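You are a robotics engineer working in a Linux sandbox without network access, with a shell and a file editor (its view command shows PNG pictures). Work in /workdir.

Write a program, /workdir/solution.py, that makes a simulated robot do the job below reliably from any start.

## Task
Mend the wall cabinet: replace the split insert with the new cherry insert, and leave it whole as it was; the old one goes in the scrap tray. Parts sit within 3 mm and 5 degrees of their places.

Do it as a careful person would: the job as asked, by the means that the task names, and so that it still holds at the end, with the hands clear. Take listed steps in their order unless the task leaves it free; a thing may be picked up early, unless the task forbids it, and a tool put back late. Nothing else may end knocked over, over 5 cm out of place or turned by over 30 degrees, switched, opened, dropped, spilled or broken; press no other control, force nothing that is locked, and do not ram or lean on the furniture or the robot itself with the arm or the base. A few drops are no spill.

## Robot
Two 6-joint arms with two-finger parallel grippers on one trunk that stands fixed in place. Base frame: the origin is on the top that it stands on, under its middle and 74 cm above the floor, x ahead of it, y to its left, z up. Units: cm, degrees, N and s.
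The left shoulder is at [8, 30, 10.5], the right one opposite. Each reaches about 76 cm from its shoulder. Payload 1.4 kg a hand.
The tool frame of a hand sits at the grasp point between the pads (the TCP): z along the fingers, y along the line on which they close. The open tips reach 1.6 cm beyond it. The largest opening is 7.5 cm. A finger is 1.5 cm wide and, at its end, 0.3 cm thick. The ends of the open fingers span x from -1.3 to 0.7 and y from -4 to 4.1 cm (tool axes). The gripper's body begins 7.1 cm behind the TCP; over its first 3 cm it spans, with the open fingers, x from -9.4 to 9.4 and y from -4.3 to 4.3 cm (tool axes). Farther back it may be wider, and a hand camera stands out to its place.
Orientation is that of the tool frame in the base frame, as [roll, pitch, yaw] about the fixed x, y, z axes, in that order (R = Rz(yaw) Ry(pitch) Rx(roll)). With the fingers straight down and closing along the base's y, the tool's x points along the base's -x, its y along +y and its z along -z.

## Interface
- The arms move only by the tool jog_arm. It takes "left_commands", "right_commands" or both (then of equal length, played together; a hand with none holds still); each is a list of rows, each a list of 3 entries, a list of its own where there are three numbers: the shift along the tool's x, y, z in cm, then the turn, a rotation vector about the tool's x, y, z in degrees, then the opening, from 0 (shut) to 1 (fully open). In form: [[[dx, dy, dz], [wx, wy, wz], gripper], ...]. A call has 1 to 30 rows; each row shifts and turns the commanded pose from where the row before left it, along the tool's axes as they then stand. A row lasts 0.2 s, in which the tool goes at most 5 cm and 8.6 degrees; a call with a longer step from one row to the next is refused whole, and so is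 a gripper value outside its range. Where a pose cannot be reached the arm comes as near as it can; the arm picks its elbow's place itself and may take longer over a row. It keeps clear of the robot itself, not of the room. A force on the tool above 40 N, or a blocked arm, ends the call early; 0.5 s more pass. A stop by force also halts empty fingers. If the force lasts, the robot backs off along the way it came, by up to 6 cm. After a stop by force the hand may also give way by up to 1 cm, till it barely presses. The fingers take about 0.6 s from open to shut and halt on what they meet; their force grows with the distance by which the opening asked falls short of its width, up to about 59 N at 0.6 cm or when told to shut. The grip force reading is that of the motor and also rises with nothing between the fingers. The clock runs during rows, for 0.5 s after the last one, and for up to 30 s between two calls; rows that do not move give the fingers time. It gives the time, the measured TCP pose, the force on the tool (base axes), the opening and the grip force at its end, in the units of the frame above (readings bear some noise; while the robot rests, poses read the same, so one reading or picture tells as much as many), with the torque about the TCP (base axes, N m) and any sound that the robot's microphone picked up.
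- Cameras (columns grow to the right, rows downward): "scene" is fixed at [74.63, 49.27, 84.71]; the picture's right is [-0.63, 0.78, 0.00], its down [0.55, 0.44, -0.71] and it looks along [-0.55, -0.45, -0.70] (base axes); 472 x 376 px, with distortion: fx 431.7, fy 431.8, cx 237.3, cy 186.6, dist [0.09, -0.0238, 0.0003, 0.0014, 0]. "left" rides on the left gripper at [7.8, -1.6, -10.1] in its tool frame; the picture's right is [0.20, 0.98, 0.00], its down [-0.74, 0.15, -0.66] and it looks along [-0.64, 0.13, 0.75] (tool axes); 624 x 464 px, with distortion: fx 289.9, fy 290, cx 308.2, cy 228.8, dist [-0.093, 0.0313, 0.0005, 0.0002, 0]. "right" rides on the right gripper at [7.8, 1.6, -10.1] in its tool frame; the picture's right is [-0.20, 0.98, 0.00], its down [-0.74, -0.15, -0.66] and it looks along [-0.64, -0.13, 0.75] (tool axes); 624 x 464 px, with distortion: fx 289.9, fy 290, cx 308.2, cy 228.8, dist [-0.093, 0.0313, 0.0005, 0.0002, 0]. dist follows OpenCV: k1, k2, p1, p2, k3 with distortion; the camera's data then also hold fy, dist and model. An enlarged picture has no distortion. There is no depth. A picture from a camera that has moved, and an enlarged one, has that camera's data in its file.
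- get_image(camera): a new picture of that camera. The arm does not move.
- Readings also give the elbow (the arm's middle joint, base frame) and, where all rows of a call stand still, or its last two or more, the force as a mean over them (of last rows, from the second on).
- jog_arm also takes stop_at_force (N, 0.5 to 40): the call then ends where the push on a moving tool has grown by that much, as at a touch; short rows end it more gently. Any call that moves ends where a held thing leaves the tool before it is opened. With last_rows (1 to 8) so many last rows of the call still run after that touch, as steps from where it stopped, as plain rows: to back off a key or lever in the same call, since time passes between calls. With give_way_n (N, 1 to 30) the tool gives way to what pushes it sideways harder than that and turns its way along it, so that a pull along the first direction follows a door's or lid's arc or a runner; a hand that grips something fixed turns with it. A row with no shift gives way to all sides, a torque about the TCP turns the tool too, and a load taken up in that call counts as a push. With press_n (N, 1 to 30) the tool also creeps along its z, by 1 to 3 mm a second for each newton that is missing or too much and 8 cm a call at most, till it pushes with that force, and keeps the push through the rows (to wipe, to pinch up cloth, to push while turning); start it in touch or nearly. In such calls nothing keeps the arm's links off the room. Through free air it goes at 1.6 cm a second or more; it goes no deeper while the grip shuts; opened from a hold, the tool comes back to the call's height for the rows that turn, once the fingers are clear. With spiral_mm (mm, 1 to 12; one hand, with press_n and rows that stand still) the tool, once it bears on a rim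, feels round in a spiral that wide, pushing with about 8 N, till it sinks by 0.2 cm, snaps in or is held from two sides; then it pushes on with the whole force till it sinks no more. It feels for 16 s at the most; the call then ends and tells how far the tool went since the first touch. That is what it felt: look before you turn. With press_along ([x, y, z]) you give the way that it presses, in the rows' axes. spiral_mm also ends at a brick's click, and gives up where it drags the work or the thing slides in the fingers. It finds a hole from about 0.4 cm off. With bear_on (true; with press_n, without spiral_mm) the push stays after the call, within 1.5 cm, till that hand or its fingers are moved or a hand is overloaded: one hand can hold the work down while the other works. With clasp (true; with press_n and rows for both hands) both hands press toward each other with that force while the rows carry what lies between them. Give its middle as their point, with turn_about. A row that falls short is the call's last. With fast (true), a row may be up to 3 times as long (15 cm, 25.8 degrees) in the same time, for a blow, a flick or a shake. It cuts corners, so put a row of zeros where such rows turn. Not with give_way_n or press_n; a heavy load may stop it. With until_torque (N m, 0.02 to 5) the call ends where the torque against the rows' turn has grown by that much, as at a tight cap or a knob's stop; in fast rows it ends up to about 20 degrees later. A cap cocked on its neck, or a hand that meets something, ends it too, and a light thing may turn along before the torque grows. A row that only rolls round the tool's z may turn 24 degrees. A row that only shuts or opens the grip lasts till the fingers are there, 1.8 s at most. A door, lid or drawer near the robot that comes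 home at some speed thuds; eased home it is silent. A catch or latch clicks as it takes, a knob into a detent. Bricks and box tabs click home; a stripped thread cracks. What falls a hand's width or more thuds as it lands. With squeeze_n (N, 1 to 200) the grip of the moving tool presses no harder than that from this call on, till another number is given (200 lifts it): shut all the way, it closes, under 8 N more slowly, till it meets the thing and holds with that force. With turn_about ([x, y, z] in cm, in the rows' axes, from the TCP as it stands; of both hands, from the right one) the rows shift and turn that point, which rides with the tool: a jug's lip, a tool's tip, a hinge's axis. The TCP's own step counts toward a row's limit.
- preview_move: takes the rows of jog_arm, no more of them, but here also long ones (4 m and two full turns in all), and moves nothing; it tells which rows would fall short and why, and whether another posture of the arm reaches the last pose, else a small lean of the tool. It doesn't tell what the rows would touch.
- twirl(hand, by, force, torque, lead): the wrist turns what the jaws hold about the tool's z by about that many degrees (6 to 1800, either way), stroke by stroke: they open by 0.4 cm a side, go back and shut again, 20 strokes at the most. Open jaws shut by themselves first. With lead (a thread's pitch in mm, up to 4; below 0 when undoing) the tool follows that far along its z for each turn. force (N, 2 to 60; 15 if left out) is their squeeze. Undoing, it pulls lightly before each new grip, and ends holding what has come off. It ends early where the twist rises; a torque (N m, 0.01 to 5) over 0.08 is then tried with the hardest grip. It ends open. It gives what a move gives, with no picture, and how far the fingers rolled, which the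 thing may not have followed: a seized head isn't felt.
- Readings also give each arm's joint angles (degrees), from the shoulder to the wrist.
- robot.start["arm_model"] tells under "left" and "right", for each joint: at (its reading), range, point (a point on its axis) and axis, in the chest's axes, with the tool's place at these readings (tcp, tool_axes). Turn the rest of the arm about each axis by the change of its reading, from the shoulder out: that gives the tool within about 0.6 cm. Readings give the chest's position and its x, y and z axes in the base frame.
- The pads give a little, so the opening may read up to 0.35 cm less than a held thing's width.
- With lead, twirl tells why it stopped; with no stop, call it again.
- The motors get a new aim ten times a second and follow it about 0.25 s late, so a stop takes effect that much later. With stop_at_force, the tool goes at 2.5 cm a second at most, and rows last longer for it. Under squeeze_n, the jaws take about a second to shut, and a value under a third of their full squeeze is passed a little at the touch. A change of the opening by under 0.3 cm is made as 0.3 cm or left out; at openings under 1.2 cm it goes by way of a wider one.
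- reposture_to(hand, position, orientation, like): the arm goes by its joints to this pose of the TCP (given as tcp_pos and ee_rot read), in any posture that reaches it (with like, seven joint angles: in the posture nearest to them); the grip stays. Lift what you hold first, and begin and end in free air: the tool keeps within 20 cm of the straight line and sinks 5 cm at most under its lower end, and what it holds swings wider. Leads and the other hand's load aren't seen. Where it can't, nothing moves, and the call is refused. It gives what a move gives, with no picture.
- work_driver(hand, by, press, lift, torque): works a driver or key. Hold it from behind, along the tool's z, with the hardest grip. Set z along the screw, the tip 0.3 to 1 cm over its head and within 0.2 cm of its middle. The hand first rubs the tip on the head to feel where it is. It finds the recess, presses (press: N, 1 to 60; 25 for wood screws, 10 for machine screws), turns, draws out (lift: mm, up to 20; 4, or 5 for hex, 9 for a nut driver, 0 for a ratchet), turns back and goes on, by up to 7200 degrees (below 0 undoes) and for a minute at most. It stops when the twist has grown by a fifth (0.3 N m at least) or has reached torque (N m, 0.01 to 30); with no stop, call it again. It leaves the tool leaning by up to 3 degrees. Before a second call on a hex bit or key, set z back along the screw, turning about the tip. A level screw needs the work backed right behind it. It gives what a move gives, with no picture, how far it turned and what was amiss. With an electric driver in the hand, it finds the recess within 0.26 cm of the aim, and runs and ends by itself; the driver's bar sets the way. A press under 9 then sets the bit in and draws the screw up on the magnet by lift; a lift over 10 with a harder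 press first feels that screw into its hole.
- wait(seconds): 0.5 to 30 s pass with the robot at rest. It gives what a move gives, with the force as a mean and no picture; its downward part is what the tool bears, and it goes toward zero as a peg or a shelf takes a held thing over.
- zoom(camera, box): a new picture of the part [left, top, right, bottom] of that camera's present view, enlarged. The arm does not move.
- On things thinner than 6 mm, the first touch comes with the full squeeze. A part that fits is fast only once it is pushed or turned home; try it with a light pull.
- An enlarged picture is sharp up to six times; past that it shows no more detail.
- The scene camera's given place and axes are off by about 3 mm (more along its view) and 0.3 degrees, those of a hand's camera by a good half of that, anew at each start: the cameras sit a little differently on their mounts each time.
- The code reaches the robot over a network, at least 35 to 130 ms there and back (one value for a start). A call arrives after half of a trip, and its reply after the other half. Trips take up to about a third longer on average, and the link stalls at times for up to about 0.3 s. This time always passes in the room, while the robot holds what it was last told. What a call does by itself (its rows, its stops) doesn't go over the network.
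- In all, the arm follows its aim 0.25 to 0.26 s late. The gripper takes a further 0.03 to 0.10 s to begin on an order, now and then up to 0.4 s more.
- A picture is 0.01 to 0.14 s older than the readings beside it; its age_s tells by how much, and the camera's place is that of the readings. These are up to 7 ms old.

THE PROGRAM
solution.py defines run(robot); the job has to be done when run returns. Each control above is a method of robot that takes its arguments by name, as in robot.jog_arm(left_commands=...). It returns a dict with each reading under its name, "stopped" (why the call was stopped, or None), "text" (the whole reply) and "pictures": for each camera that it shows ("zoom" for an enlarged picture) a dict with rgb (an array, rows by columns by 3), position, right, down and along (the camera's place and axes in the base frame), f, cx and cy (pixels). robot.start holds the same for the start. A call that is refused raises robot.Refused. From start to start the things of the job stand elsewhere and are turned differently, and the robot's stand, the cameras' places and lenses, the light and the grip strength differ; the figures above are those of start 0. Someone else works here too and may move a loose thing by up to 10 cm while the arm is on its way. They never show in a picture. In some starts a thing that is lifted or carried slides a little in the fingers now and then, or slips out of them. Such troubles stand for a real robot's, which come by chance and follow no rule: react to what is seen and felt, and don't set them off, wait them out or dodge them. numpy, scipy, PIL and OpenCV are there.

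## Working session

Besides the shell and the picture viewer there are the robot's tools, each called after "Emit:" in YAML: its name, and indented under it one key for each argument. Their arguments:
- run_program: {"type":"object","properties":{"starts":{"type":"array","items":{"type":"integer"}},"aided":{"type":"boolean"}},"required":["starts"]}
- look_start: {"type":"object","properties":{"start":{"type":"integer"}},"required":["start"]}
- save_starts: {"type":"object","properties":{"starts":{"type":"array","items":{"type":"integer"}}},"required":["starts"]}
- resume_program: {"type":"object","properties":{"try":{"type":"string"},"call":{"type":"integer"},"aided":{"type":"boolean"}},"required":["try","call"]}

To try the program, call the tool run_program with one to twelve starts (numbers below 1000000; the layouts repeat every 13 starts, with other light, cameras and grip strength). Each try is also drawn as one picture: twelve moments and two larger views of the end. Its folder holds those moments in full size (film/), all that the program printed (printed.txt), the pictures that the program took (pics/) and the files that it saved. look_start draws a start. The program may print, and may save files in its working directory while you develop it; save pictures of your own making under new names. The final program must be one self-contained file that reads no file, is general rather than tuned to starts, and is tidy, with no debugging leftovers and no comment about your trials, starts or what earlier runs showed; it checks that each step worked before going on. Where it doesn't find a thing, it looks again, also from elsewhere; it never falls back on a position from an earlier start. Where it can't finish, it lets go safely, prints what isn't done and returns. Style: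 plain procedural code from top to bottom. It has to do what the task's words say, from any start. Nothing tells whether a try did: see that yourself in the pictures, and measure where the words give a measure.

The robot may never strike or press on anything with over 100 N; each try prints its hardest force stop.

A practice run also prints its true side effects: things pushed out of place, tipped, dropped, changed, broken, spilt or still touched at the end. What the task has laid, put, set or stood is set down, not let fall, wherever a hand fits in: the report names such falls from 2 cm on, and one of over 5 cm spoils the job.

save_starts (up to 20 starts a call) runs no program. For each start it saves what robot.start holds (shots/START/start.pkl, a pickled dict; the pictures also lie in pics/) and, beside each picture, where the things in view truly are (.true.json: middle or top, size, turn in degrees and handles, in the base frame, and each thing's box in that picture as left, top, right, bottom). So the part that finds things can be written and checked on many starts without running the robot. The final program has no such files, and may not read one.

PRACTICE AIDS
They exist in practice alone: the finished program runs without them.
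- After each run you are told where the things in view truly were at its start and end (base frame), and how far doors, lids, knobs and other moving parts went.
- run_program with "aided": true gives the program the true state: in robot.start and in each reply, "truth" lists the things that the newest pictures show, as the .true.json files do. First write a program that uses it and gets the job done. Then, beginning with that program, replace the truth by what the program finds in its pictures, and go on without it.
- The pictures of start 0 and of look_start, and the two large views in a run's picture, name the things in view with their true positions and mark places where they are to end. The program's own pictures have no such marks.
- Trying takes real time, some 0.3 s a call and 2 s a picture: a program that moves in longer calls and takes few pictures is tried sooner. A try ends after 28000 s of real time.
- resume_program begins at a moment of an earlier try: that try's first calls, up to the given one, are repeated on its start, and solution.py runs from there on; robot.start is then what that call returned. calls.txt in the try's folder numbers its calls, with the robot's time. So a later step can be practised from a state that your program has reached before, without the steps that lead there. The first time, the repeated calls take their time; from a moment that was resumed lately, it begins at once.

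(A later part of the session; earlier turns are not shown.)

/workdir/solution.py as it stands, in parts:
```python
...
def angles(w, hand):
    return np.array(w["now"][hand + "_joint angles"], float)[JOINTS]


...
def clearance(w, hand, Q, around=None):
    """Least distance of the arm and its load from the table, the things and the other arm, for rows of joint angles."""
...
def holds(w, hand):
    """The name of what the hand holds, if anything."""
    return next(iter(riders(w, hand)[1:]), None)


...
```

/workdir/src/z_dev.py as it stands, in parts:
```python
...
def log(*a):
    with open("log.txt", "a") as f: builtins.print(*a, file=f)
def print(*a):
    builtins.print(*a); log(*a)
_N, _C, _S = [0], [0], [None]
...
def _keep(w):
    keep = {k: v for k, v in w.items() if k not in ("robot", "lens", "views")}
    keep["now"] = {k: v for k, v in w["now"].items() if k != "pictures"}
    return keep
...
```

```bash
cd /workdir && cat src/d_world.py; cat src/z_dev.py; cat t_path.py
```

```text
# ---------------------------------------------------------------- the things and where they are

def mirrored(*boxes):
    return [box(*b[:, 0], *(s * b[:, 1]), *b[:, 2]) for b in boxes for s in (-1, 1)]


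# The carcass's frame lies on the table under its middle: x toward the panelled side, y along it, z up.
SHAPES = {
    "carcass": shape([
        box(-6, 6, -16, 16, 0, 1.35), box(-4.6, 3.4, -0.5, 0.5, 1.35, 10.6), box(-4.6, 3.4, 0.5, 13.8, 7, 7.95),
        *mirrored(box(-5.4, 3.95, 14.1, 15.4, 1.35, 20.48), box(3.95, 5.6, 14.75, 15.4, 1.35, 20.48),
                  box(1.65, 2.15, 14.55, 15.05, 20.48, 21.25), box(-3.55, -3.05, 14.55, 15.05, 20.48, 21.25)),
        box(4, 5.2, -14.6, 14.6, 1.35, 3.7), box(4, 5.2, -1.3, 1.3, 3.7, 9.45), box(4.4, 4.8, -12.3, 12.3, 3.7, 9.45),
        box(4, 4.35, -11.8, 11.8, 9.45, 12.3), box(4.85, 5.2, -11.8, 11.8, 9.45, 12.3),
        box(4.35, 4.85, -11.8, 11.8, 9.45, 11.7)]),
    "stile": shape([box(-0.6, -0.25, -1.4, 1.4, 0, 14.4), box(0.25, 0.6, -1.4, 1.4, 0, 14.4),
                    box(-0.25, 0.25, -0.8, 1.4, 0, 14.4), box(-0.2, 0.2, -0.66, 0.74, 14.4, 15.5)]),
    "muntin": shape([box(-0.6, -0.25, -1.3, 1.3, 0, 5.8), box(0.25, 0.6, -1.3, 1.3, 0, 5.8),
                     box(-0.25, 0.25, -0.7, 0.7, 0, 5.8), box(-0.2, 0.2, -0.7, 0.7, 5.8, 6.9)], 0.3),
    "board": shape([box(-6, 6, -16, 16, 0, 1.2), box(4, 5.2, -11, 11, 1.2, 3.8)]),
    "rail": shape([box(-0.6, 0.6, -14.6, 14.6, 0, 3)]),
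    "insert": shape([box(-0.2, 0.2, -5.75, 5.75, 0, 6.9)]),
    "rack": shape([box(-8.5, 8.5, -6.5, 6.5, 0, 0.3), *mirrored(box(-8.5, 8.5, 5.85, 6.5, 0.3, 1.5)),
                   *[box(a, b, -5.85, 5.85, 0.3, 1.5)
                     for a, b in ((-8.5, -7.78), (-7.22, -2.78), (-2.22, 2.22), (2.78, 7.22), (7.78, 8.5))]]),
    "tray": shape([box(-4.5, 4.5, -7.25, 7.25, 0, 0.4), *mirrored(box(-4.75, 4.75, 7.2, 7.5, 0.4, 2.2)),
                   box(-4.75, -4.45, -7.2, 7.2, 0.4, 2.2), box(4.45, 4.75, -7.2, 7.2, 0.4, 2.2)]),
}
SEATS = {"board": pose((0, 0, 20.5)), "rail": pose((4.6, 0, 18.1)), "muntin": pose((4.6, 0, 12.3)),
         "left stile": flat(4.6, 13.2, 0, 3.7), "right stile": flat(4.6, -13.2, 180, 3.7),
         "left insert": pose((4.6, 6.55, 11.7)), "right insert": pose((4.6, -6.55, 11.7))}
# The woods' colours, as logarithms of red over green and of green over blue.
TINTS = {"board": (0.13, 0.21), "rail": (0.13, 0.21), "insert": (0.34, 0.3)}
# How far a thing may lie from where it is noted: shifts along its own axes, then turns about them.
PLAY = {"stile": (0.03, 0.03, 0.005, 0.2, 0.3, 1.5), "muntin": (0.03, 0.03, 0.005, 0.5, 0.5, 1.5)}
SEATED = np.array([0.03, 0.03, 0.02, 0.1, 0.1, 0.1])
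STILL = np.array([0.1, 0.1, 0.005, 0.01, 0.01, 0.4])
RESTING = np.array([0.1, 0.1, 0.05, 0.1, 0.1, 0.4])
NUDGED = np.array([0.3, 0.3, 0.005, 0.01, 0.01, 1.0])
SIGHTED = np.array([0.8, 0.8, 0.005, 0.01, 0.01, 2.0])
SLID = np.array([0.15, 0.6, 0.7, 4.0, 0.8, 0.8])
SWUNG = np.array([0.15, 1.8, 1.5, 12.0, 0.8, 0.8])
SHAKEN = np.array([0.4, 0.4, 0.4, 2.0, 2.0, 2.0])
FALLEN = np.array([0.5, 0.5, 0.5, 4.0, 4.0, 4.0])
LEANING = np.array([0.08, 0.1, 0.02, 0.2, 5.0, 0.7])
GRIPPED = np.array([0.1, 0.1, 0.1, 0.4, 0.4, 0.4])
HAND_PLAY = np.array([0.08, 0.08, 0.08, 0.2, 0.2, 0.2])


def note(w, name, on, T, spread):
    """Keeps in mind that a thing lies at T on another, in a hand, or on the bench (None), within that spread."""
    w["things"][name] = {"on": on, "at": T, "spread": np.array(spread, float)}


def doubt(w, name, spread):
    """Sets how far a thing may lie from where it is noted."""
    w["things"][name]["spread"] = np.array(spread, float)


def kind(name):
    return name.split()[-1]


def body_of(name):
    return SHAPES[kind(name)]


def place_of(w, name):
    if name in HANDS:
        return tool(w, name)
    thing = w["things"][name]
    return thing["at"] if thing["on"] is None else place_of(w, thing["on"]) @ thing["at"]


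def riders(w, name):
    """This thing or hand, and all that it carries."""
    return [name] + [n for child, thing in w["things"].items() if thing["on"] == name for n in riders(w, child)]


def holds(w, hand):
    """The name of what the hand holds, if anything."""
    return next(iter(riders(w, hand)[1:]), None)


def eye(w, camera):
    return w["scene"][0] if camera == "scene" else tool(w, camera) @ w["mount"][camera]


def take(w, camera, around=None):
    """A view of this camera; an enlarged one if points are given that it should hold."""
    mount = w["mount"].get(camera)
    if around is None:
        picture = call(w, "get_image", camera=camera)["pictures"][camera]
    else:
        lens = w["lens"][camera]
        K = np.array([[lens["f"], 0, lens["cx"]], [0, lens["fy"], lens["cy"]], [0, 0, 1]])
        P = apply(inv(eye(w, camera)), around)
        uv = cv2.projectPoints(P, np.zeros(3), np.zeros(3), K, np.array(lens["dist"], float))[0][:, 0]
        size = np.array(lens["rgb"].shape[1::-1])
        low, high = (uv.min(0) - 4).clip(0, size - 40), (uv.max(0) + 4).clip(40, size)
        picture = call(w, "zoom", camera=camera, box=[int(v) for v in (*low, *high)])["pictures"]["zoom"]
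    view = prepare(picture, mount, gap(w, camera) if camera in HANDS else 0)
    balls = [arm_balls(w["arm"][hand], angles(w, hand), gap(w, hand)) for hand in HANDS if hand != camera]
    view["balls"] = (np.vstack([b[0][0] for b in balls]), np.concatenate([b[1] for b in balls]))
    view["camera"] = camera
    if around is not None:
        view["wide"] = max(1.0, view["f"] / P[:, 2].mean() / 20)
    return view


def sure(thing):
    return bool(thing["spread"][:3].max() < 0.11)


def interpret(w, views):
    """Fits all cameras and things to the views: the doubtful ones are sought first."""
    things = w["things"]
    bodies = {name: body_of(name) for name in things}
    links, spreads = [], {}
    poses = {name: place_of(w, name) for name in things}
    for hand in HANDS:
        poses[hand] = tool(w, hand) @ w["mount"][hand]
        J = sensitivity(w["ideal"][hand], w["errors"][hand][0], angles(w, hand), w["mount"][hand])[1][0]
        spreads[hand] = J @ w["errors"][hand][1] @ J.T + np.diag(HAND_PLAY ** 2)
    poses["scene"], spreads["scene"] = w["scene"]
    links += [(None, camera, poses[camera], spread) for camera, spread in spreads.items()]
    for name, thing in things.items():
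        seen_from = inv(w["mount"][thing["on"]]) if thing["on"] in HANDS else np.eye(4)
        links.append((thing["on"], name, seen_from @ thing["at"], thing["spread"]))

    def moved(poses, name, v):
        D = poses[name] @ twist(v) @ inv(poses[name])
        return {n: D @ T if n in riders(w, name) else T for n, T in poses.items()}

    def options(poses, name, spread, unknown):
        """The likeliest twists of one camera or thing, with what rides on it, against all that is known."""
        solids = [(poses[n], body["boxes"]) for n, body in bodies.items()]
        group, jobs = riders(w, name), []
        for view in views:
            carried = view["camera"] in group
            names = [n for n in bodies if (n in group) != carried and (n in group or n not in unknown)]
            if names and view["camera"] not in unknown and view.get("wide", 1) < 1.3:
                camera = poses[view["camera"]]
                shown = [(inv(poses[name]) @ poses[n], bodies[n], visible(view, camera, poses[n], bodies[n], solids))
                         for n in names]
                P = np.vstack([apply(T, body["points"][k]) for T, body, k in shown])
                D = np.vstack([body["along"][k] @ T[:3, :3].T for T, body, k in shown])
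                k = thin(len(P), 220)
                if len(k) > 8:
                    jobs.append((view, inv(camera) @ poses[name], P[k], D[k], carried))
        if not jobs:
            return [np.zeros(6)]

        def score(V, blur):
            return sum(len(P) * match(view, M @ (inv(twists(V)) if carried else twists(V)), P, D, blur)
                       for view, M, P, D, carried in jobs) / sum(len(job[2]) for job in jobs)

        sizes = spread if np.ndim(spread) == 1 else np.sqrt(np.diag(spread))
        pixels = 12 * sizes[:3].max() + 4 * sizes[3:].max()
        blurs = [b for b in (8, 4, 2, 1) if b < max(pixels / 2, 3)]
        wider = 1.3 * spread if np.ndim(spread) == 1 else 1.7 * spread
        return search(score, wider, blurs, int(np.clip(12 * pixels ** 2, 500, 12000)))

    def anchored(camera):
        """Whether the camera's place can be told while the loose things are still in doubt."""
        solids, sought = solids_of(w), [n for name in loose for n in riders(w, name)]
        shown = [len(visible(view, poses[camera], poses[n], bodies[n], solids))
                 for view in views if view["camera"] == camera for n in things if n not in sought]
        return camera == "scene" or holds(w, camera) or sum(shown) > 80

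    used = [view["camera"] for view in views]
    cameras = [camera for camera in spreads if camera in used and (camera in HANDS or spreads[camera][0, 0] > 0.01)]
    loose = [name for name in things if not sure(things[name]) and name != "carcass"]
    early = [camera for camera in cameras if anchored(camera)]
    late = [camera for camera in cameras if camera not in early]
    order = ([] if sure(things["carcass"]) else ["carcass"]) + early + loose + late
    guesses = [poses]
    for k, name in enumerate(order):
        spread = things[name]["spread"] if name in things else spreads[name]
        first, *others = options(guesses[0], name, spread, order[k + 1:])
        others = others[:1] + ([np.zeros(6)] if name in things and norm(first / spread) > 1 else [])
        guesses = [moved(g, name, first) for g in guesses] + [moved(guesses[0], name, v) for v in others]

    def merit(fit):
        strays = [untwist(inv(Z) @ (inv(fit[0][a]) if a else np.eye(4)) @ fit[0][b]) / spread
                  for a, b, Z, spread in links if b in things and not sure(things[b])]
        return sum(count * (share - 0.5) for count, share in fit[2].values()) - 1.5 * np.sum(np.square(strays))

    best = max((adjust(guess, views, bodies, links, (4, 3, 2)) for guess in guesses), key=merit)
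    return (*adjust(best[0], views, bodies, links, (2, 1.5, 1.5)), spreads)


def tally(support, views, names, camera=None):
    """How many points of these things were in view, and the share of them that fit."""
    rows = [v for (number, name), v in support.items() if name in names and camera in (None, views[number]["camera"])]
    count = sum(n for n, _ in rows)
    return count, sum(n * share for n, share in rows) / max(count, 1e-9)


def learn(w, views, fit=None):
    """Takes from the views where the things are and how the arms are bent."""
    poses, C, support, spreads = fit or interpret(w, views)
    things = w["things"]
    fixed = [name for name, thing in things.items() if thing["on"] not in HANDS]
    for hand in HANDS:
        count, share = tally(support, views, fixed, hand)
        if count > 40 and share > 0.42:
            gain, axes = np.linalg.eigh(inv(C[hand, hand]) - inv(spreads[hand]))
            q = angles(w, hand)
            rides = inv(chain(w["ideal"][hand], q)[0][0]) @ reading(w, hand) @ w["mount"][hand]
            w["sightings"][hand].append((q, rides, poses[hand], axes / gain.clip(0.01) @ axes.T))
            w["errors"][hand] = calibrate(w["ideal"][hand], w["errors"][hand][0], w["sightings"][hand][-40:])
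            w["arm"][hand] = bent(w["ideal"][hand], w["errors"][hand][0])
    if tally(support, views, fixed, "scene")[1] > 0.42:
        w["scene"] = (poses["scene"], C["scene", "scene"] + np.diag([0.005] * 6) ** 2)
    for name, thing in things.items():
        count, share = tally(support, views, [name])
        if count > 15 and share > 0.3:
            on = thing["on"]
            base = np.eye(4) if on is None else tool(w, on) if on in HANDS else poses[on]
            thing["at"] = inv(base) @ poses[name]
    w["views"], w["last"] = views, poses
    w["fit"] = {name: tally(support, views, [name]) for name in things}


def seen(w, *names):
    """How many points of these things the last look showed, and the share of them that fit."""
    count = sum(w["fit"][name][0] for name in names)
    return count, sum(np.prod(w["fit"][name]) for name in names) / max(count, 1e-9)


def edge_score(w, name, T):
    """The mean edge strength, in the last look, along a thing that is supposed to lie at T."""
    body = body_of(name)
    solids = [(T if n == name else w["last"][n], body_of(n)["boxes"]) for n in w["things"]]
    total, count = 2.0, 10
    for view in w["views"]:
        camera = w["last"][view["camera"]]
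        k = visible(view, camera, T, body, solids)
        if len(k):
            total += len(k) * match(view, (inv(camera) @ T)[None], body["points"][k], body["along"][k], 1)[0]
            count += len(k)
    return total / count


def span(w, name, margin=0.0):
    """The corners of a box round a thing."""
    return apply(place_of(w, name), corners(body_of(name)["bounds"] + [[-margin], [margin]]))


def solids_of(w, *but):
    return [(place_of(w, name), body_of(name)["boxes"]) for name in w["things"] if name not in but]


def obstacles(w):
    """What stands on the bench, the trunk, and the parts of the room that the cameras have not made out."""
    carried = riders(w, "left") + riders(w, "right")
    found = [(place_of(w, name), body_of(name)["bounds"]) for name in w["things"] if name not in carried]
    room = [box(-8, 2, -4, 4, 0, 80), box(-60, -6, -90, 90, 0, 32), box(12, 36, -90, 90, 0, 1.5)]
    return found + [(pose(), b) for b in room + mirrored(box(38, 100, 42, 120, 0, 17)) + w["unseen"]]


# ---- dev hooks
import pickle, time, traceback, resource
np.set_printoptions(precision=2, suppress=True, linewidth=200)
import builtins
def log(*a):
    with open("log.txt", "a") as f: builtins.print(*a, file=f)
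def print(*a):
    builtins.print(*a); log(*a)
_N, _C, _S = [0], [0], [None]
def _short(n): return n[:3] if " " not in n else n[0] + n.split()[1][:2]
_route = route
def route(w, hand, goal, free):
    Q = _route(w, hand, goal, free)
    if Q is None: log("   no route")
    return Q
def _keep(w):
    keep = {k: v for k, v in w.items() if k not in ("robot", "lens", "views")}
    keep["now"] = {k: v for k, v in w["now"].items() if k != "pictures"}
    return keep
_interpret = interpret
def interpret(w, views):
    out = _interpret(w, views); _S[0] = out[2]; return out
_learn = learn
def learn(w, views, fit=None):
    _N[0] += 1
    slim = [{k: v for k, v in view.items() if type(k) is str and k != "tone"} for view in views]
    for v in slim: v["rgb"] = cv2.imencode(".jpg", v["rgb"], [1, 97])[1]; v["free"] = cv2.imencode(".png", v["free"].astype(np.uint8))[1]
    blob = pickle.dumps((_keep(w), slim))
    before = {h: tool(w, h) for h in HANDS}
    t0 = time.process_time()
    fit = fit or interpret(w, views); _S[0] = fit[2]; _learn(w, views, fit)
    pickle.dump((blob, w["last"]), open("look%03d.pkl" % _N[0], "wb"))
    txt = " L%03d t%.0f c%d %.1fs" % (_N[0], w["now"]["t"], _C[0], time.process_time() - t0)
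    for c in sorted({v["camera"] for v in views}):
        txt += " %s%d/%.2f" % (c[0].upper(), *tally(_S[0], views, list(w["things"]), c))
        if c in HANDS:
            d = untwist(inv(before[c]) @ w["last"][c] @ inv(w["mount"][c])); txt += "(%.1f,%.1f)" % (norm(d[:3]), norm(d[3:]))
    log(txt, "|", " ".join("%s%d/%.2f" % (_short(n), c, s) for n, (c, s) in w["fit"].items() if c > 12 and ("stile" not in n and n != "muntin")))
_call = call
def call(w, name, **args):
    _C[0] += 1
    r = _call(w, name, **args)
    if r.get("stopped"): print("   STOP c%d" % _C[0], r["stopped"][:110])
    if name == "jog_arm" and not r.get("stopped") and "out of reach" in r["text"]: log("   SHORT c%d" % _C[0], r["text"].split("arm can:")[1][:110].replace("\n", " "))
    for k in r:
        if "sound" in k or "heard" in k: print("   SOUND c%d" % _C[0], k, r[k])
    return r
def _loud(name, show):
    f = globals()[name]
    def g(*a, **k):
        r = f(*a, **k); log("   " + name, show(r, *a)); return r
    globals()[name] = g
def _p(T): return untwist(T).round(2)
_loud("tray_stand", lambda r, w, *a: _p(inv(place_of(w, "tray")) @ r[0]))
_loud("peer", lambda r, *a: r)
_loud("seek", lambda r, w, v, name, *a: (name, bool(r), name in w["things"] and _p(place_of(w, name))))
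_loud("sweep", lambda r, *a: [np.r_[T[:3, 3], heading(T), T[2, 2]].round(1).tolist() for T in r])
_loud("groove_depths", lambda r, *a: np.array(r))
_loud("meeting", lambda r, w, n, g: r and (_p(chain(w["arm"][w["things"][n]["on"]], r[0])[0][0] @ w["things"][n]["at"]), r[1][:3, 3], r[1][:3, 2]))
_loud("pinch", lambda r, w, h, n, *a: (h, n, "gap", gap(w, h), "c%d" % _C[0]))
_loud("regain", lambda r, w, n, *a: (n, _p(place_of(w, n)), "c%d" % _C[0]))
_loud("crack_depths", lambda r, w, v, n: (n, np.array(r)))
_loud("bare_place", lambda r, *a: r is not None and _p(r))
_loud("plan_grip", lambda r, w, h, n, p: (n, r[0][:3, 3], round(float(np.degrees(np.arccos(-r[0][2, 2])))), leeway(w["arm"][h], r[1]).round()))
_loud("find_new_insert", lambda r, w, v: _p(w["things"]["new insert"]["at"]))
_loud("inspect", lambda r, w: {_short(n): round(float(misfit(n, untwist(inv(SEATS.get(n, SEATS[w["split"]])) @ w["things"][n]["at"]))), 2) for n in riders(w, "carcass")[1:]})
STEPS[-1] = (STEPS[-1][0], inspect)
_loud("release", lambda r, w, h, n, *a: (n, "c%d" % _C[0]))
_measure = measure_hold
def measure_hold(w, hand, name, *a):
    A = w["things"][name]["at"]; _measure(w, hand, name, *a); log("   hold", name, _p(inv(A) @ w["things"][name]["at"]), "gap", gap(w, hand))
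def checkpoint(w, tag):
    pickle.dump((dict(_keep(w), lens=w["lens"]), _C[0], _N[0]), open("cp_%s.pkl" % tag, "wb")); log("== step", tag, "call", _C[0], "t", w["now"]["t"], "MB", resource.getrusage(0).ru_maxrss // 1024)
def restore(robot, path):
    w, _C[0], _N[0] = pickle.load(open("/workdir/runs/" + path, "rb")); w["robot"] = robot; w.setdefault("post", None)
    if isinstance(w.get("source", {}), dict): w["source"] = pose()
    print("resumed off by", [_p(inv(reading(w, h)) @ reading({"now": robot.start}, h)) for h in HANDS]); w["now"] = robot.start
    return w
DROPS, _STEP = {}, [0]
_lead = lead
def lead(w, hand, Q, step, turn):
    if holds(w, hand) and _STEP[0] in DROPS and not isinstance(DROPS[_STEP[0]], list) and len(Q) > 12 and step > 0.95 and turn == 2 * step:
        f, tilt = (*np.atleast_1d(DROPS.pop(_STEP[0])), 0)[:2]
        _lead(w, hand, Q[:max(1, int(len(Q) * f))], step, turn)
        if tilt:
            with suppress(Setback): glide(w, hand, [carrying(w, holds(w, hand), place_of(w, holds(w, hand)) @ pose(R=rot((0, tilt, 0))))])
        print("   INJECT drop", holds(w, hand), _p(place_of(w, holds(w, hand))), "c%d" % _C[0])
        call(w, "jog_arm", **{hand + "_commands": [[[0, 0, 0], [0, 0, 0], 0.5]] * 4 + [[[0, 0, 0], [0, 0, 0], 0]] * 4})
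        check_holds(w)
    return _lead(w, hand, Q, step, turn)
_sweep2, _K = sweep, [0]
def sweep(w, views, name, *a):
    if len(a) > 4:
        _K[0] += 1
        slim = [{k: v for k, v in view.items() if type(k) is str and k != "tone"} for view in views]
        for v in slim: v["rgb"] = cv2.imencode(".jpg", v["rgb"], [1, 97])[1]; v["free"] = cv2.imencode(".png", v["free"].astype(np.uint8))[1]
        poses = {n: place_of(w, n) for n in w["things"]}; poses.update({c: eye(w, c) for c in ("scene", *HANDS)})
        pickle.dump((pickle.dumps((dict(_keep(w), args=(name, *a), truth=dict(_T)), slim)), poses), open("look%03d.pkl" % (500 + _K[0]), "wb"))
        log("   SWEEP L%d c%d" % (500 + _K[0], _C[0]), name, "truth", [v for k, v in _T.items() if {"rail": "long rail"}.get(name, kind(name)) in k])
    return _sweep2(w, views, name, *a)
_T, _call2 = {}, call
def call(w, name, **args):
    r = _call2(w, name, **args)
    tr = r.get("truth") or []
    tr = tr.get("things", []) if isinstance(tr, dict) else tr
    for t in tr:
        if "centre" in t and not (t["name"] == "long rail" and abs(t["centre"][2] - 2.2) < 0.06 and t["tilt"] < 2):
            _T[t["name"]] = (t["name"][:12], *t["centre"], t.get("yaw"), t.get("tilt"))
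    return r
def _hook(fn, tag):
    f = globals()[fn]
    def g(w, hand, name, *a):
        r = f(w, hand, name, *a); d = DROPS.get(_STEP[0])
        if isinstance(d, list) and d[0] == tag and holds(w, hand):
            d[1] -= 1
            if d[1] == 0:
                DROPS.pop(_STEP[0])
                if len(d) > 2: raise Trouble("injected")
                print("   INJECT drop", name, _p(place_of(w, name)), "c%d" % _C[0])
                call(w, "jog_arm", **{hand + "_commands": [[[0, 0, 0], [0, 0, 0], 0.35]] * 4})
                call(w, "jog_arm", **{hand + "_commands": [[[0, 0, 0], [0, 0, 0], 0]] * 4})
                check_holds(w); print("   (caught it again)")
        return r
    globals()[fn] = g
_hook("measure_hold", "hold"); _hook("peer", "peer")
PLANS, MOVES, SHIFTS = {}, {}, {}
def setup(robot):
    import os
    DROPS.update(PLANS.get(int(os.getcwd().split("start")[-1]), {}))
    SHIFTS.update(MOVES.get(int(os.getcwd().split("start")[-1]), {}))
RESUME, LAST = None, 99
def run(robot):
    setup(robot); import os; log(os.getcwd())
    w = restore(robot, "%s/cp_%d.pkl" % RESUME) if RESUME else begin(robot)
    for number, (title, step) in enumerate(STEPS):
        if number < (RESUME[1] if RESUME else 0) or number > LAST: continue
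        checkpoint(w, number); _STEP[0] = number
        if number in SHIFTS:
            n, dx, dy, a = SHIFTS[number]; log("   SHIFT", n, _p(place_of(w, n)), dx, dy, a)
            w["things"][n]["at"] = shifted(w["things"][n]["at"] @ flat(0, 0, a), (dx, dy, 0))
        try: perform(w, step)
        except Exception as e:
            print("FAILED", title, repr(e)); log(traceback.format_exc()); checkpoint(w, "end")
            if isinstance(e, Trouble):
                for hand in HANDS: let_go(w, hand)
            return
    checkpoint(w, "end")
    print("DONE"); log({n: np.r_[place_of(w, n)[:3, 3], heading(place_of(w, n))].round(1).tolist() for n in ("carcass", "tray", "rack")})
"""carry paths: for checkpoints, plan the loaded travels and print the load's track"""
import sys,time,pickle,numpy as np,lib as S
np.set_printoptions(precision=0,suppress=True,linewidth=220)
def tracks(run):
    out=[]
    def cp(n):
        w=pickle.load(open(f'runs/{run}/cp_{n}.pkl','rb'))[0]; return w
    ws={n:cp(n) for n in range(1,8)}
    def setq(w,hand,T):
        q=S.solve(w['arm'][hand],T)[0][0]; j=np.zeros(7); j[S.JOINTS]=q; w['now']=dict(w['now']); w['now'][hand+'_joint angles']=j; w['now'][hand+'_finger_gap']=1.2
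        F=S.chain(w['ideal'][hand],q)[0][0]; w['now'][hand+'_tcp_pos']=F[:3,3]; w['now'][hand+'_ee_rot']=S.Rotation.from_matrix(F[:3,:3]).as_euler('xyz',degrees=True)
    for n,name,role in ((1,'board','porter'),(2,'rail','porter'),(3,'left insert','fitter'),(4,'new insert','fitter'),(5,'rail','porter'),(6,'board','porter')):
        w,after=cp(n),ws[n+1]; hand=w[role]; mate=S.other(hand)
        for k in list(w['now']):
            if k.startswith(mate+'_') and k in after['now'] and n!=3: w['now'][k]=after['now'][k]
        A=S.place_of(w,name); B=S.place_of(after,name)
        G=S.plan_grip(w,hand,name,[A])[0]
        if n==3: B=S.tray_stand(w,hand,name,G)[0]
        G=S.plan_grip(w,hand,name,[A,B])[0]
        A=S.raised(A,S.handling(name,A)['lift']); B=S.shifted(B,(S.HANDLING[S.kind(name)]['lift']+.9 if n>3 else 4.2)*S.UP)
        S.note(w,name,hand,S.inv(G),S.GRIPPED); setq(w,hand,A@G)
        goal=S.solve(w['arm'][hand],B@G)[0][0]
        yield w,hand,name,goal,G
if __name__=='__main__':
  for run in sys.argv[1:]:
    print(run)
    for w,hand,name,goal,G in tracks(run):
        for keep in (3,2.5,2,1.6,1.2):
            free=S.passage(w,hand,goal,keep); Q=S.route(w,hand,goal,free)
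            if Q is not None: break
        t=time.time(); Q=S.bend_route(w,hand,Q,free); t=time.time()-t
        tilt=np.degrees(np.arccos((S.chain(w['arm'][hand],Q)[0]@S.inv(G))[:,2,2].clip(-1,1))).max()
        P=(S.chain(w['arm'][hand],Q)[0]@S.inv(G))[:,:3,3]
        k=np.linspace(0,len(Q)-1,7).astype(int)
        print(name[:8].ljust(8),keep,len(Q),' '.join('%d,%d,%d'%tuple(p.round()) for p in P[k]),'max x %.0f tilt %.0f %.0fs lee %.0f'%(P[:,0].max(),tilt,t,S.leeway(w['arm'][hand],Q).min()))
    b=w['bare']; print('front edge', [int(np.flatnonzero(b[:,80+y]).max(initial=0))-10 for y in range(-60,61,10)])
```

```bash
cd /workdir && cp solution.py final_028.py && cp -r src src_ctx6 && cat > src/z_opt.py <<'E'

_lead3, _R = lead, [0]
def lead(w, hand, Q, step, turn):
    if holds(w, hand) and turn == 2 * step:
        _R[0] += 1
        pickle.dump((dict(_keep(w), lens=None), hand, Q, step), open("route%02d.pkl" % _R[0], "wb"))
        c = clearance(w, hand, np.r_[[angles(w, hand)], Q])
        log("   ROUTE %d c%d %s step %.2f n %d clear" % (_R[0], _C[0], holds(w, hand), step, len(Q)), c[:8], "min %.2f at %d" % (c.min(), c.argmin()), c[-3:])
    return _lead3(w, hand, Q, step, turn)
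LAST = 3
E
./mk.sh src/z_dev.py src/z_opt.py && tail -n 12 solution.py; cat src/a_base.py
```

```text
    checkpoint(w, "end")
    print("DONE"); log({n: np.r_[place_of(w, n)[:3, 3], heading(place_of(w, n))].round(1).tolist() for n in ("carcass", "tray", "rack")})

_lead3, _R = lead, [0]
def lead(w, hand, Q, step, turn):
    if holds(w, hand) and turn == 2 * step:
        _R[0] += 1
        pickle.dump((dict(_keep(w), lens=None), hand, Q, step), open("route%02d.pkl" % _R[0], "wb"))
        c = clearance(w, hand, np.r_[[angles(w, hand)], Q])
        log("   ROUTE %d c%d %s step %.2f n %d clear" % (_R[0], _C[0], holds(w, hand), step, len(Q)), c[:8], "min %.2f at %d" % (c.min(), c.argmin()), c[-3:])
    return _lead3(w, hand, Q, step, turn)
LAST = 3
"""Mends the wall cabinet: board off, rail off, split insert to the tray, new insert in, rail on, board on.

Each thing is modelled as boxes whose edges are fitted to the pictures. The same fits show how the soft arms are bent
and how a part lies in the fingers, so every joint is lined up by sight. Units are cm and degrees, poses are 4 x 4
matrices, and the dict w holds all that is known of the robot and the bench. The job's steps stand at the end.
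"""
from contextlib import suppress
from itertools import product

import cv2
import numpy as np
from scipy.sparse.csgraph import dijkstra
from scipy.spatial.distance import cdist
from scipy.spatial.transform import Rotation

HANDS = ("left", "right")
JOINTS = [0, 1, 3, 4, 5, 6]
UP = np.array([0.0, 0.0, 1.0])
inv = np.linalg.inv
norm = np.linalg.norm


class Trouble(Exception):
    """The job cannot go on."""


class Setback(Trouble):
    """A step has not worked and may be tried again."""


class Lost(Setback):
    """The named thing has left the fingers or the place where it was."""

    def __str__(self):
        return "the %s is not where it was" % self.args[0]


# ---------------------------------------------------------------- poses

def pose(p=(0, 0, 0), R=np.eye(3)):
    T = np.eye(4)
    T[:3, :3], T[:3, 3] = R, p
    return T


def rot(degrees):
    return Rotation.from_rotvec(degrees, degrees=True).as_matrix()


def flat(x, y, yaw, z=0.0):
    """The pose of something that stands level."""
    return pose((x, y, z), rot((0, 0, yaw)))


def twist(v):
    """Pose from a shift (cm) and a rotation vector (degrees)."""
    return pose(v[:3], rot(v[3:]))


def untwist(T):
    return np.r_[T[:3, 3], Rotation.from_matrix(T[:3, :3]).as_rotvec(degrees=True)]


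def twists(V):
    T = np.tile(np.eye(4), (len(V), 1, 1))
    T[:, :3, :3], T[:, :3, 3] = rot(V[:, 3:]), V[:, :3]
    return T


def untwists(T):
    return np.c_[T[:, :3, 3], Rotation.from_matrix(T[:, :3, :3]).as_rotvec(degrees=True)]


def apply(T, P):
    return np.asarray(P, float) @ T[:3, :3].T + T[:3, 3]


def shifted(T, d):
    return pose(d) @ T


def unit(v):
    return np.asarray(v, float) / norm(v)


def heading(T):
    return np.degrees(np.arctan2(-T[0, 1], T[1, 1]))


def upright(T):
    return T[2, 2] > 0.71


def raised(T, height):
    """The pose shifted upward along the steepest of its own axes."""
    axis = T[:3, np.abs(T[2, :3]).argmax()]
    return shifted(T, height * np.sign(axis[2]) * axis)


def drawn_back(T, distance):
    return T @ pose((0, 0, -distance))


def between(A, B, t):
    return A @ twist(t * untwist(inv(A) @ B))


# ---------------------------------------------------------------- arm model

def arm_model(start, hand):
    """The arm's six moving joints and its tool, in the base frame."""
    m = start["arm_model"][hand]
    chest = pose(start["chest position"], np.array(start["chest axes"]).T)
    axes = np.array(m["axis"])[JOINTS] @ chest[:3, :3].T
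    tool = pose(m["tcp"], Rotation.from_matrix(np.array(m["tool_axes"]).T).as_matrix())
    return {"at": np.array(m["at"])[JOINTS], "range": np.array(m["range"])[JOINTS],
            "point": apply(chest, np.array(m["point"])[JOINTS]),
            "axis": axes / norm(axes, axis=1)[:, None], "tool": chest @ tool,
            "side": 1 if hand == "left" else -1}


def chain(arm, Q):
    """For rows of joint angles: tool poses, and each joint's point and axis."""
    Q = np.atleast_2d(Q)
    T = np.tile(np.eye(4), (len(Q), 1, 1))
    points, axes = [], []
    for i in range(6):
        p, a = arm["point"][i], arm["axis"][i]
        points.append(T[:, :3, :3] @ p + T[:, :3, 3])
        axes.append(T[:, :3, :3] @ a)
        K, turn = np.zeros((4, 4)), np.radians(Q[:, i] - arm["at"][i])[:, None, None]
        K[:3, :3] = [[0, -a[2], a[1]], [a[2], 0, -a[0]], [-a[1], a[0], 0]]
        K[:3, 3] = -K[:3, :3] @ p
        T = T @ (np.eye(4) + np.sin(turn) * K + (1 - np.cos(turn)) * (K @ K))
    return T @ arm["tool"], np.stack(points, 1), np.stack(axes, 1)


def solve(arm, T, near=None):
    """Joint angles for tool poses, and how many degrees they keep from the joints' ends."""
    T = np.reshape(T, (-1, 4, 4))
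    wrist = T[:, :3, 3] - 20 * T[:, :3, 2] - arm["point"][0]
    Q = np.tile([0.0, 10, 90, 70, 90, 0], (len(T), 1))
    Q[:, 0] = -arm["side"] * np.degrees(np.arctan2(wrist[:, 1], wrist[:, 0]))
    Q = Q if near is None else near + 0 * Q
    for _ in range(40):
        F, P, A = chain(arm, Q)
        turn = Rotation.from_matrix(T[:, :3, :3] @ F[:, :3, :3].transpose(0, 2, 1)).as_rotvec()
        e = np.c_[T[:, :3, 3] - F[:, :3, 3], 20 * turn]
        if norm(e, axis=1).max() < 2e-3:
            break
        J = np.concatenate([np.cross(A, F[:, None, :3, 3] - P), 20 * A], 2)
        d = np.degrees(np.linalg.solve(J @ J.transpose(0, 2, 1) + 0.5 * np.eye(6), J @ e[..., None])[..., 0])
        Q += d * np.minimum(1, 20 / (np.abs(d).max(1, keepdims=True) + 1e-9))
        Q = np.clip(Q, arm["range"][:, 0] - [0, 0, 0, 30, 0, 30], arm["range"][:, 1] + [0, 0, 0, 30, 0, 30])
    return Q, np.where(norm(e, axis=1) < 0.05, leeway(arm, Q), -99.0)


def hand_balls(side, opening, fingers=True):
    """Balls that cover the hand and its camera, as rows of x, y, z in the tool's frame and radius."""
    g = opening / 2
    rows = [(-4.4, 0, -10, 3.3), (-4.4, 0, -13.5, 3.3), (-4.4, 0, -17, 3.5),
            (8.4, -1.7 * side, -10.8, 1.6), (5.5, -1.3 * side, -11.1, 1.2), (2, -0.8 * side, -11.5, 1.4)]
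    for y in (-1, 1):
        if fingers:
            rows += [(-0.3, y * (g + 0.2), 0.7, 1.0), (-0.8, y * (g + 0.5), -1.6, 1.5),
                     (-1.4, y * (g + 0.9), -4.4, 2.1)]
        rows += [(-4.8, y * (g + 0.9), -5.2, 2.0), (-8.2, y * (g + 0.9), -5.8, 1.6),
                 (-1.5, y * 2.8, -7.6, 2.3), (-7.2, y * 2.8, -7.8, 2.5)]
    return np.array(rows)


def placed(T, P):
    """The points in each of these poses."""
    return P @ T[:, :3, :3].transpose(0, 2, 1) + T[:, None, :3, 3]


def leeway(arm, Q):
    """Degrees left to the joints' ends, to postures in which two joints work alike, or till the arm meets itself."""
    T, P, A = chain(arm, Q)
    out = ((P[:, 3] - P[:, 0]) * np.cross(A[:, 1], UP)).sum(1)
    ends = np.minimum(Q - arm["range"][:, 0], arm["range"][:, 1] - Q).min(1)
    hand, upper = hand_balls(arm["side"], 7.5), (P[:, 2] - P[:, 1])[:, None]
    M = placed(T, hand[:, :3]) - P[:, None, 1]
    t = ((M * upper).sum(2) / (upper * upper).sum(2)).clip(0, 1)
    apart = (norm(M - t[..., None] * upper, axis=2) - hand[:, 3]).min(1)
    wrist, elbow = 72 - np.abs(Q[:, 4] - 90), 67 - np.abs(Q[:, 2] - 89)
    return np.min([ends, 3 * (out - 5), wrist, elbow, 4 * (apart - 5.8)], axis=0)


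# How large the errors in bent() may be: the joints' zeros, the foot, the hand, the upper arm and the forearm.
ARM_SPREAD = np.array([1.5, 1.5, 2, 3, 3, 3.5] + [0.8, 0.8, 0.6, 0.5, 1.0, 0.3] + [0.15] * 3 + [0.25] * 3 + [0.2] * 6)


def bent(arm, x):
    """The arm with errors in its joints' zeros, its foot, its hand and its links."""
    point, tool = arm["point"].copy(), arm["tool"] @ twist(x[12:18])
    for joint, d in ((2, x[18:21]), (3, x[21:24])):
        point[joint:] += d
        tool[:3, 3] += d
    foot = pose(arm["point"][0] * (1, 1, 0))
    B = foot @ twist(x[6:12]) @ inv(foot)
    return dict(arm, at=arm["at"] - x[:6], point=apply(B, point), axis=arm["axis"] @ B[:3, :3].T, tool=B @ tool)


def sensitivity(arm, x, Q, M):
    """Poses of frames that ride at M on the hand, and how they twist with each of the arm's errors."""
    T = chain(bent(arm, x), Q)[0] @ M
    J = [untwists(inv(T) @ chain(bent(arm, x + 0.01 * e), Q)[0] @ M) / 0.01 for e in np.eye(len(x))]
    return T, np.stack(J, 2)


def calibrate(arm, x, sightings):
    """The arm's errors, and their covariance, from sightings (joint angles, mount, camera pose, covariance)."""
    Q, M, seen, C = (np.array(column) for column in zip(*sightings))
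    age = np.arange(len(Q))[::-1, None, None]
    root = inv(np.linalg.cholesky(C + np.diag([0.03] * 3 + [0.08] * 3) ** 2 * (1 + 2 * np.minimum(age, 12))))
    for step in range(4):
        T, J = sensitivity(arm, x, Q, M)
        r, J = (root @ untwists(inv(T) @ seen)[..., None])[..., 0], root @ J
        trust = 1 / np.sqrt(1 + (r ** 2).sum(1) / 25) if step else np.ones(len(Q))
        H = np.einsum("n,nki,nkj->ij", trust, J, J) + np.diag(ARM_SPREAD ** -2.0)
        x = x + np.linalg.solve(H, np.einsum("n,nki,nk->i", trust, J, r) - x / ARM_SPREAD ** 2)
    return x, inv(H)


def arm_balls(arm, Q, opening, fingers=True):
    """Balls that cover the arm: middles for each row of joint angles, radii, and the tool's poses."""
    T, P, A = chain(arm, Q)
    hand = hand_balls(arm["side"], opening, fingers)
    middles, outward = [placed(T, hand[:, :3])], arm["side"] * A[:, 4]
    middles.append(np.stack([P[:, 4] + 2.5 * outward, P[:, 3]], 1))
    fore = P[:, 3] - P[:, 2]
    over = np.cross(fore, A[:, 2]) / 25
    middles.append(np.stack([P[:, 2] + t * fore + 5.5 * (1 - t) * over for t in (0.15, 0.35, 0.55, 0.75)], 1))
    middles.append(np.stack([P[:, 1] + t * (P[:, 2] - P[:, 1]) for t in (0.4, 0.6, 0.8, 1.0)], 1))
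    return np.concatenate(middles, 1), np.r_[hand[:, 3], 4.2, 4.5, [4.2] * 4, 4, 4, 4, 5], T
```

Emit:
run_program:
  starts: [401]

```text
start 401: the program ran to its end; ended at 338 s after 126 calls; force stops 0; side effects: none; picture: runs/029_start401/film.png
truly, at the start (base frame, cm): wall cabinet carcass middle [15.8, 2.7, 10.7], turned 79.0 degrees; long rail middle [20.3, 1.8, 2.2], turned 79.0 degrees; long rail middle [20.3, 1.8, 19.6], turned 79.0 degrees; tenoned rail middle [20.3, 1.8, 10.9], turned 79.0 degrees; long stile middle [17.7, -11.1, 10.9], turned -101.0 degrees; short muntin middle [20.3, 1.8, 6.6], turned 79.0 degrees; long stile middle [22.9, 14.8, 10.9], turned 79.0 degrees; short muntin middle [20.3, 1.8, 15.2], turned 79.0 degrees; cherry insert middle [19.0, -4.6, 6.5], turned 79.0 degrees; cherry insert middle [21.6, 8.2, 6.5], turned 79.0 degrees; cherry insert middle [19.0, -4.6, 15.1], turned 79.0 degrees; cherry insert middle [34.0, 27.2, 3.7], turned 90.0 degrees; cabinet top board middle [15.8, 2.7, 22.4], turned 79.0 degrees; split insert middle [21.6, 8.2, 15.1], turned 79.0 degrees; scrap tray top [26.7, 41.5, 0.4], turned 90.0 degrees; scrap tray middle [26.7, 41.5, 1.1], turned 90.0 degrees
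truly, at the end (base frame, cm): wall cabinet carcass middle [15.8, 2.5, 10.7], turned 79.0 degrees; long rail middle [20.3, 1.6, 2.2], turned 79.0 degrees; long rail middle [19.7, -49.2, 2.7], turned 0.0 degrees; tenoned rail middle [20.3, 1.6, 10.9], turned 79.0 degrees; long stile middle [17.7, -11.4, 10.9], turned -99.0 degrees; short muntin middle [20.3, 1.6, 6.6], turned 79.0 degrees; long stile middle [22.9, 14.6, 10.9], turned 76.0 degrees; short muntin middle [20.2, 1.6, 15.2], turned 78.0 degrees; cherry insert middle [19.0, -4.8, 6.5], turned 79.0 degrees; cherry insert middle [21.5, 8.0, 6.5], turned 79.0 degrees; cherry insert middle [19.0, -4.9, 15.1], turned 79.0 degrees; cherry insert middle [34.0, 27.2, 3.7], turned 90.0 degrees; shelf unit middle [16.5, 9.2, 5.8], turned 79.0 degrees; cabinet top board middle [19.7, -50.7, 1.9], turned 1.0 degrees; split insert middle [26.7, 40.6, 0.6], turned 180.0 degrees; scrap tray top [26.7, 41.5, 0.4], turned 90.0 degrees
DONE
```

```bash
cd /workdir && grep -n "ROUTE\|step\|hold" runs/029_start401/log.txt | cut -c1-220; cat > solution.py <<'E'
import numpy as np
def run(robot):
    s = robot.start
    r = robot.get_image(camera="left")
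    r = robot.get_image(camera="right")
    r = robot.zoom(camera="scene", box=[150,90,370,255])
    r = robot.wait(seconds=0.5)
    for k in r:
        if k.startswith("left_"): print(k, r[k])
E
```

```text
2:== step 0 call 0 t 0.0 MB 94
22:== step 1 call 26 t 100.0 MB 231
31:   hold board [ 0.1  -0.02 -0.04 -0.41 -0.16 -0.06] gap 1.16
32:   ROUTE 1 c45 board step 2.49 n 76 clear [3.04 3.23 3.41 3.56 3.68 3.8  4.29 4.72] min 2.00 at 76 [2.25 2.12 2.  ]
34:   hold board [-0.1   0.26 -0.09  0.12  0.36  0.09] gap 1.16
37:== step 2 call 59 t 176.6 MB 285
44:   hold rail [-0.03  0.01 -0.03  0.07  0.08  0.09] gap 1.16
45:   ROUTE 2 c75 rail step 2.49 n 58 clear [1.3  1.64 2.21 2.11 2.01 2.2  2.62 2.93] min 1.30 at 0 [1.69 1.54 1.4 ]
47:   hold rail [ 0.01  0.19  0.01  0.16 -0.18  0.14] gap 1.16
51:== step 3 call 89 t 241.3 MB 285
60:   hold left insert [-0.15  0.01  0.05  0.21  0.23 -0.28] gap 0.35
62:   ROUTE 3 c109 left insert step 2.49 n 38 clear [-1.05 -0.66  0.35  0.6   0.73  0.78  0.94  0.87] min -1.05 at 0 [3.47 3.33 2.69]
64:   hold left insert [ 0.01 -0.13  0.02 -0.17  0.15  0.21] gap 0.35
69:== step end call 126 t 337.7 MB 285
```

Emit:
resume_program:
  try: "028_start401"
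  call: 116

```text
start 401: the program ran to its end; ended at 329 s after 4 calls; force stops 0; side effects: wc insert split is still touched; picture: runs/030_start401/film.png
truly, at the start (base frame, cm): wall cabinet carcass middle [15.8, 2.7, 10.7], turned 79.0 degrees; long rail middle [20.3, 1.8, 2.2], turned 79.0 degrees; long rail middle [20.3, 1.8, 19.6], turned 79.0 degrees; tenoned rail middle [20.3, 1.8, 10.9], turned 79.0 degrees; long stile middle [17.7, -11.1, 10.9], turned -101.0 degrees; short muntin middle [20.3, 1.8, 6.6], turned 79.0 degrees; long stile middle [22.9, 14.8, 10.9], turned 79.0 degrees; short muntin middle [20.3, 1.8, 15.2], turned 79.0 degrees; cherry insert middle [19.0, -4.6, 6.5], turned 79.0 degrees; cherry insert middle [21.6, 8.2, 6.5], turned 79.0 degrees; cherry insert middle [19.0, -4.6, 15.1], turned 79.0 degrees; cherry insert middle [34.0, 27.2, 3.7], turned 90.0 degrees; cabinet top board middle [15.8, 2.7, 22.4], turned 79.0 degrees; split insert middle [21.6, 8.2, 15.1], turned 79.0 degrees; scrap tray top [26.7, 41.5, 0.4], turned 90.0 degrees; scrap tray middle [26.7, 41.5, 1.1], turned 90.0 degrees
truly, at the end (base frame, cm): wall cabinet carcass middle [15.8, 2.5, 10.7], turned 79.0 degrees; long rail middle [20.5, 1.5, 2.3], turned 79.0 degrees; long rail middle [19.8, -50.3, 2.7], turned 1.0 degrees; tenoned rail middle [23.2, 1.0, 10.6], turned 78.0 degrees; long stile middle [20.6, -11.9, 10.6], turned -101.0 degrees; long stile middle [25.8, 13.9, 10.6], turned 79.0 degrees; short muntin middle [24.6, 0.7, 14.6], turned 78.0 degrees; cherry insert middle [20.5, -5.1, 6.4], turned 79.0 degrees; cherry insert middle [23.1, 7.7, 6.4], turned 79.0 degrees; cherry insert middle [23.2, -5.7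, 14.5], turned 78.0 degrees; cherry insert middle [34.0, 27.2, 3.7], turned 90.0 degrees; shelf unit middle [16.5, 9.2, 5.8], turned 79.0 degrees; cabinet top board middle [19.7, -51.8, 1.9], turned 1.0 degrees; split insert middle [30.8, 34.5, 13.8], turned 162.0 degrees; scrap tray top [26.7, 41.5, 0.4], turned 90.0 degrees; scrap tray middle [26.7, 41.5, 1.1], turned 90.0 degrees
left_tcp_pos [31.55, 34.95, 15.43]
left_ee_rot [-144.2, 42.4, -171.7]
left_contact_force [-0.2, -1.2, -0.7]
left_mean force [0.18, -0.1, 0.48]
left_wrist_torque [0.04, 0.02, -0.01]
left_finger_gap 0.32
left_gripper_force 55.3
left_joint angles [-36.8, -14.5, 0.0, 119.9, 56.1, 39.1, -33.9]
left_elbow [2.29, 27.22, 36.12]
```

```bash
cd /workdir && cat > sheet.py <<'E'
import sys,glob,os
from PIL import Image, ImageDraw
def sheet(d,names,out,W=4,s=(400,300)):
    H=(len(names)+W-1)//W
    im=Image.new('RGB',(W*s[0],H*s[1]))
    for i,n in enumerate(names):
        a=Image.open(d+n).convert('RGB'); a.thumbnail(s)
        ImageDraw.Draw(a).text((4,4),n,fill=(255,0,0))
        im.paste(a,((i%W)*s[0],(i//W)*s[1]))
    im.save(out)
if __name__=='__main__':
    d='runs/%s/pics/'%sys.argv[1]
    names=[os.path.basename(glob.glob(d+'%03d_*.png'%int(n))[0]) for n in sys.argv[3:]]
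    sheet(d,names,'v/%s.png'%sys.argv[2])
E
for r in 402 408; do ls runs/028_start$r/pics | grep png | sed 's/.png//;s/_left/l/;s/_right/r/;s/_zoom/z/;s/_scene/s/' | tr '\n' ' '; echo; echo; done; cat src/g_rescue.py | sed -n 1,400p | grep -n "^def " ; grep -n "def shape" -A28 src/c_vision.py
```

```text
000l 000r 000s 001s 002z 009l 010r 011z 020l 021r 022z 033l 034r 035s 038l 039z 040s 046r 047s 054r 055l 056z 066r 067l 068z 077r 078z 085r 086z 092r 093l 094z 101r 102l 103z 108r 109z 110r 111z 119r 120z 131l 132r 133z 139l 140r 141z 146l 147z 148l 149z 159l 160z 167l 168z 176l 177z 182r 183z 184s 185l 186r 187z 189l 190r 191z 192z 193z 194z 196l 197r 198z 199z 200z 201z 204l 205r 206z 207z 208z 209z 211l 212r 213z 214z 215z 216z 218l 219r 220z 221z 222z 223z 225l 226r 227z 228z 229z 230z 232l 234r 235z 236z 237z 238z 242l 243r 244z 245z 246z 247z 257r 258z 266r 267z 272l 273z 274r 275l 276z 278r 279l 280z 281z 282z 285r 286l 287z 288z 289z 291r 292l 293z 294z 295z 297r 298l 299z 300z 301z 303r 304l 305z 306z 307z 309r 310l 311z 312z 313z 318r 319l 320z 321z 322z 328r 329z 336r 337z 344l 345z 346r 347l 348z 350r 351l 352z 353z 354z 356r 357l 358z 359z 360z 362r 363l 364z 365z 366z 368r 369l 370z 371z 372z 375r 376l 377z 378z 379z 383r 384l 385z 386z 387z 392l 393r 394z 

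000l 000r 000s 001s 002z 009l 010r 011z 015l 016r 017z 029l 030r 031s 034l 035z 042r 044l 045z 055r 056l 057z 068r 069z 076r 077z 085r 086l 087z 096r 097l 098z 108l 109r 110z 120l 121r 122z 129l 130r 131z 139l 140r 141z 147l 148z 160l 161z 167l 168r 169z 175l 176r 177z 180l 181r 182z 190r 191l 192z 200r 201l 202z 206r 207l 208z 213r 214l 215z 222l 223r 224z 230l 231z 232l 233z 243l 244z 252l 253z 262l 263z 268r 269z 270l 271r 272z 275l 276r 277z 278z 279z 280z 282l 283r 284z 285z 286z 287z 289l 290r 291z 292z 293z 294z 296l 297r 298z 299z 300z 301z 303l 304r 305z 306z 307z 308z 312l 313r 314z 315z 316z 317z 325r 326z 335r 336z 343r 344l 345z 348r 349l 350z 354r 355l 356z 363l 364r 365z 371l 373r 374z 377l 378r 379z 387l 388r 389z 392l 393r 394z 396l 397r 398z 404r 405l 406z 413l 414z 415r 416l 417z 419r 420l 421z 422z 423z 425r 426l 427z 428z 429z 431r 432l 433z 434z 435z 437r 438l 439z 440z 441z 443r 444l 445z 446z 447z 450r 451l 452z 453z 454z 456r 457l 458z 459z 460z 462r 463l 464z 465z 466z 470r 471l 472z 473z 474z 480r 481z 491r 492z 499l 500z 501r 502l 503z 505r 506l 507z 508z 509z 511r 512l 513z 514z 515z 517r 518l 519z 520z 521z 524r 525l 526z 527z 528z 530r 531l 532z 533z 534z 538r 539l 540z 541z 542z 546l 547r 548z 

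5:def rests_of(name, heights):
13:def regain(w, name, likely):
41:def end_grips(name, end, side):
48:def apart(A, a, B, b):
53:def meeting(w, name, grips):
82:def hand_over(w, name, choices):
114:def take_hold(w, hand, name, goal):
136:def move_part(w, hand, name, seat, goal, finish, arrived):
159:def let_go(w, hand):
17:def shape(boxes, spacing=0.45):
18-    """Boxes joined to one body, with points and directions along the creases of its surface."""
19-    boxes, axes = np.array(boxes), np.eye(3)
20-    rows = []
21-    for b in boxes:
22-        for a, i, j in ((0, 1, 2), (1, 0, 2), (2, 0, 1)):
23-            length = b[1, a] - b[0, a]
24-            along = np.arange(np.ceil(b[0, a] / spacing + 0.3), b[1, a] / spacing - 0.3) * spacing
25-            along = along if length > 2 * spacing else [b[0, a] + length / 2]
26-            for u in b[:, i]:
27-                for v in b[:, j]:
28-                    P = np.outer(along, axes[a]) + u * axes[i] + v * axes[j]
29-                    quarters = np.array([s * axes[i] + t * axes[j] for s in (-1, 1) for t in (-1, 1)])
30-                    solid = np.array([inside(P + 0.02 * c, boxes) for c in quarters]).T
31-                    crease = solid.sum(1) % 2 == 1
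32-                    out = -(solid @ quarters)
33-                    rows.append(np.c_[P, np.tile(axes[a], (len(P), 1)), out, solid.sum(1) == 1][crease])
34-    rows = np.unique(np.vstack(rows).round(3), axis=0)
35-    bounds = np.array([boxes.min((0, 1)), boxes.max((0, 1))])
36-    hull = np.stack(np.meshgrid(*[np.linspace(a, b, int((b - a) / 5) + 2) for a, b in bounds.T]), -1).reshape(-1, 3)
37-    return {"boxes": boxes, "bounds": bounds, "hull": hull,
38-            "points": rows[:, :3], "along": rows[:, 3:6], "out": rows[:, 6:9], "convex": rows[:, 9] > 0}
39-
40-
41-def prepare(picture, mount=None, opening=0.0):
42-    """A picture freed of distortion, with a mask of what the hand's own fingers leave free."""
43-    rgb, f, c = picture["rgb"], picture["f"], np.array([picture["cx"], picture["cy"]])
44-    free = np.ones(rgb.shape[:2], np.uint8)
45-    if np.any(picture.get("dist", 0)):
```

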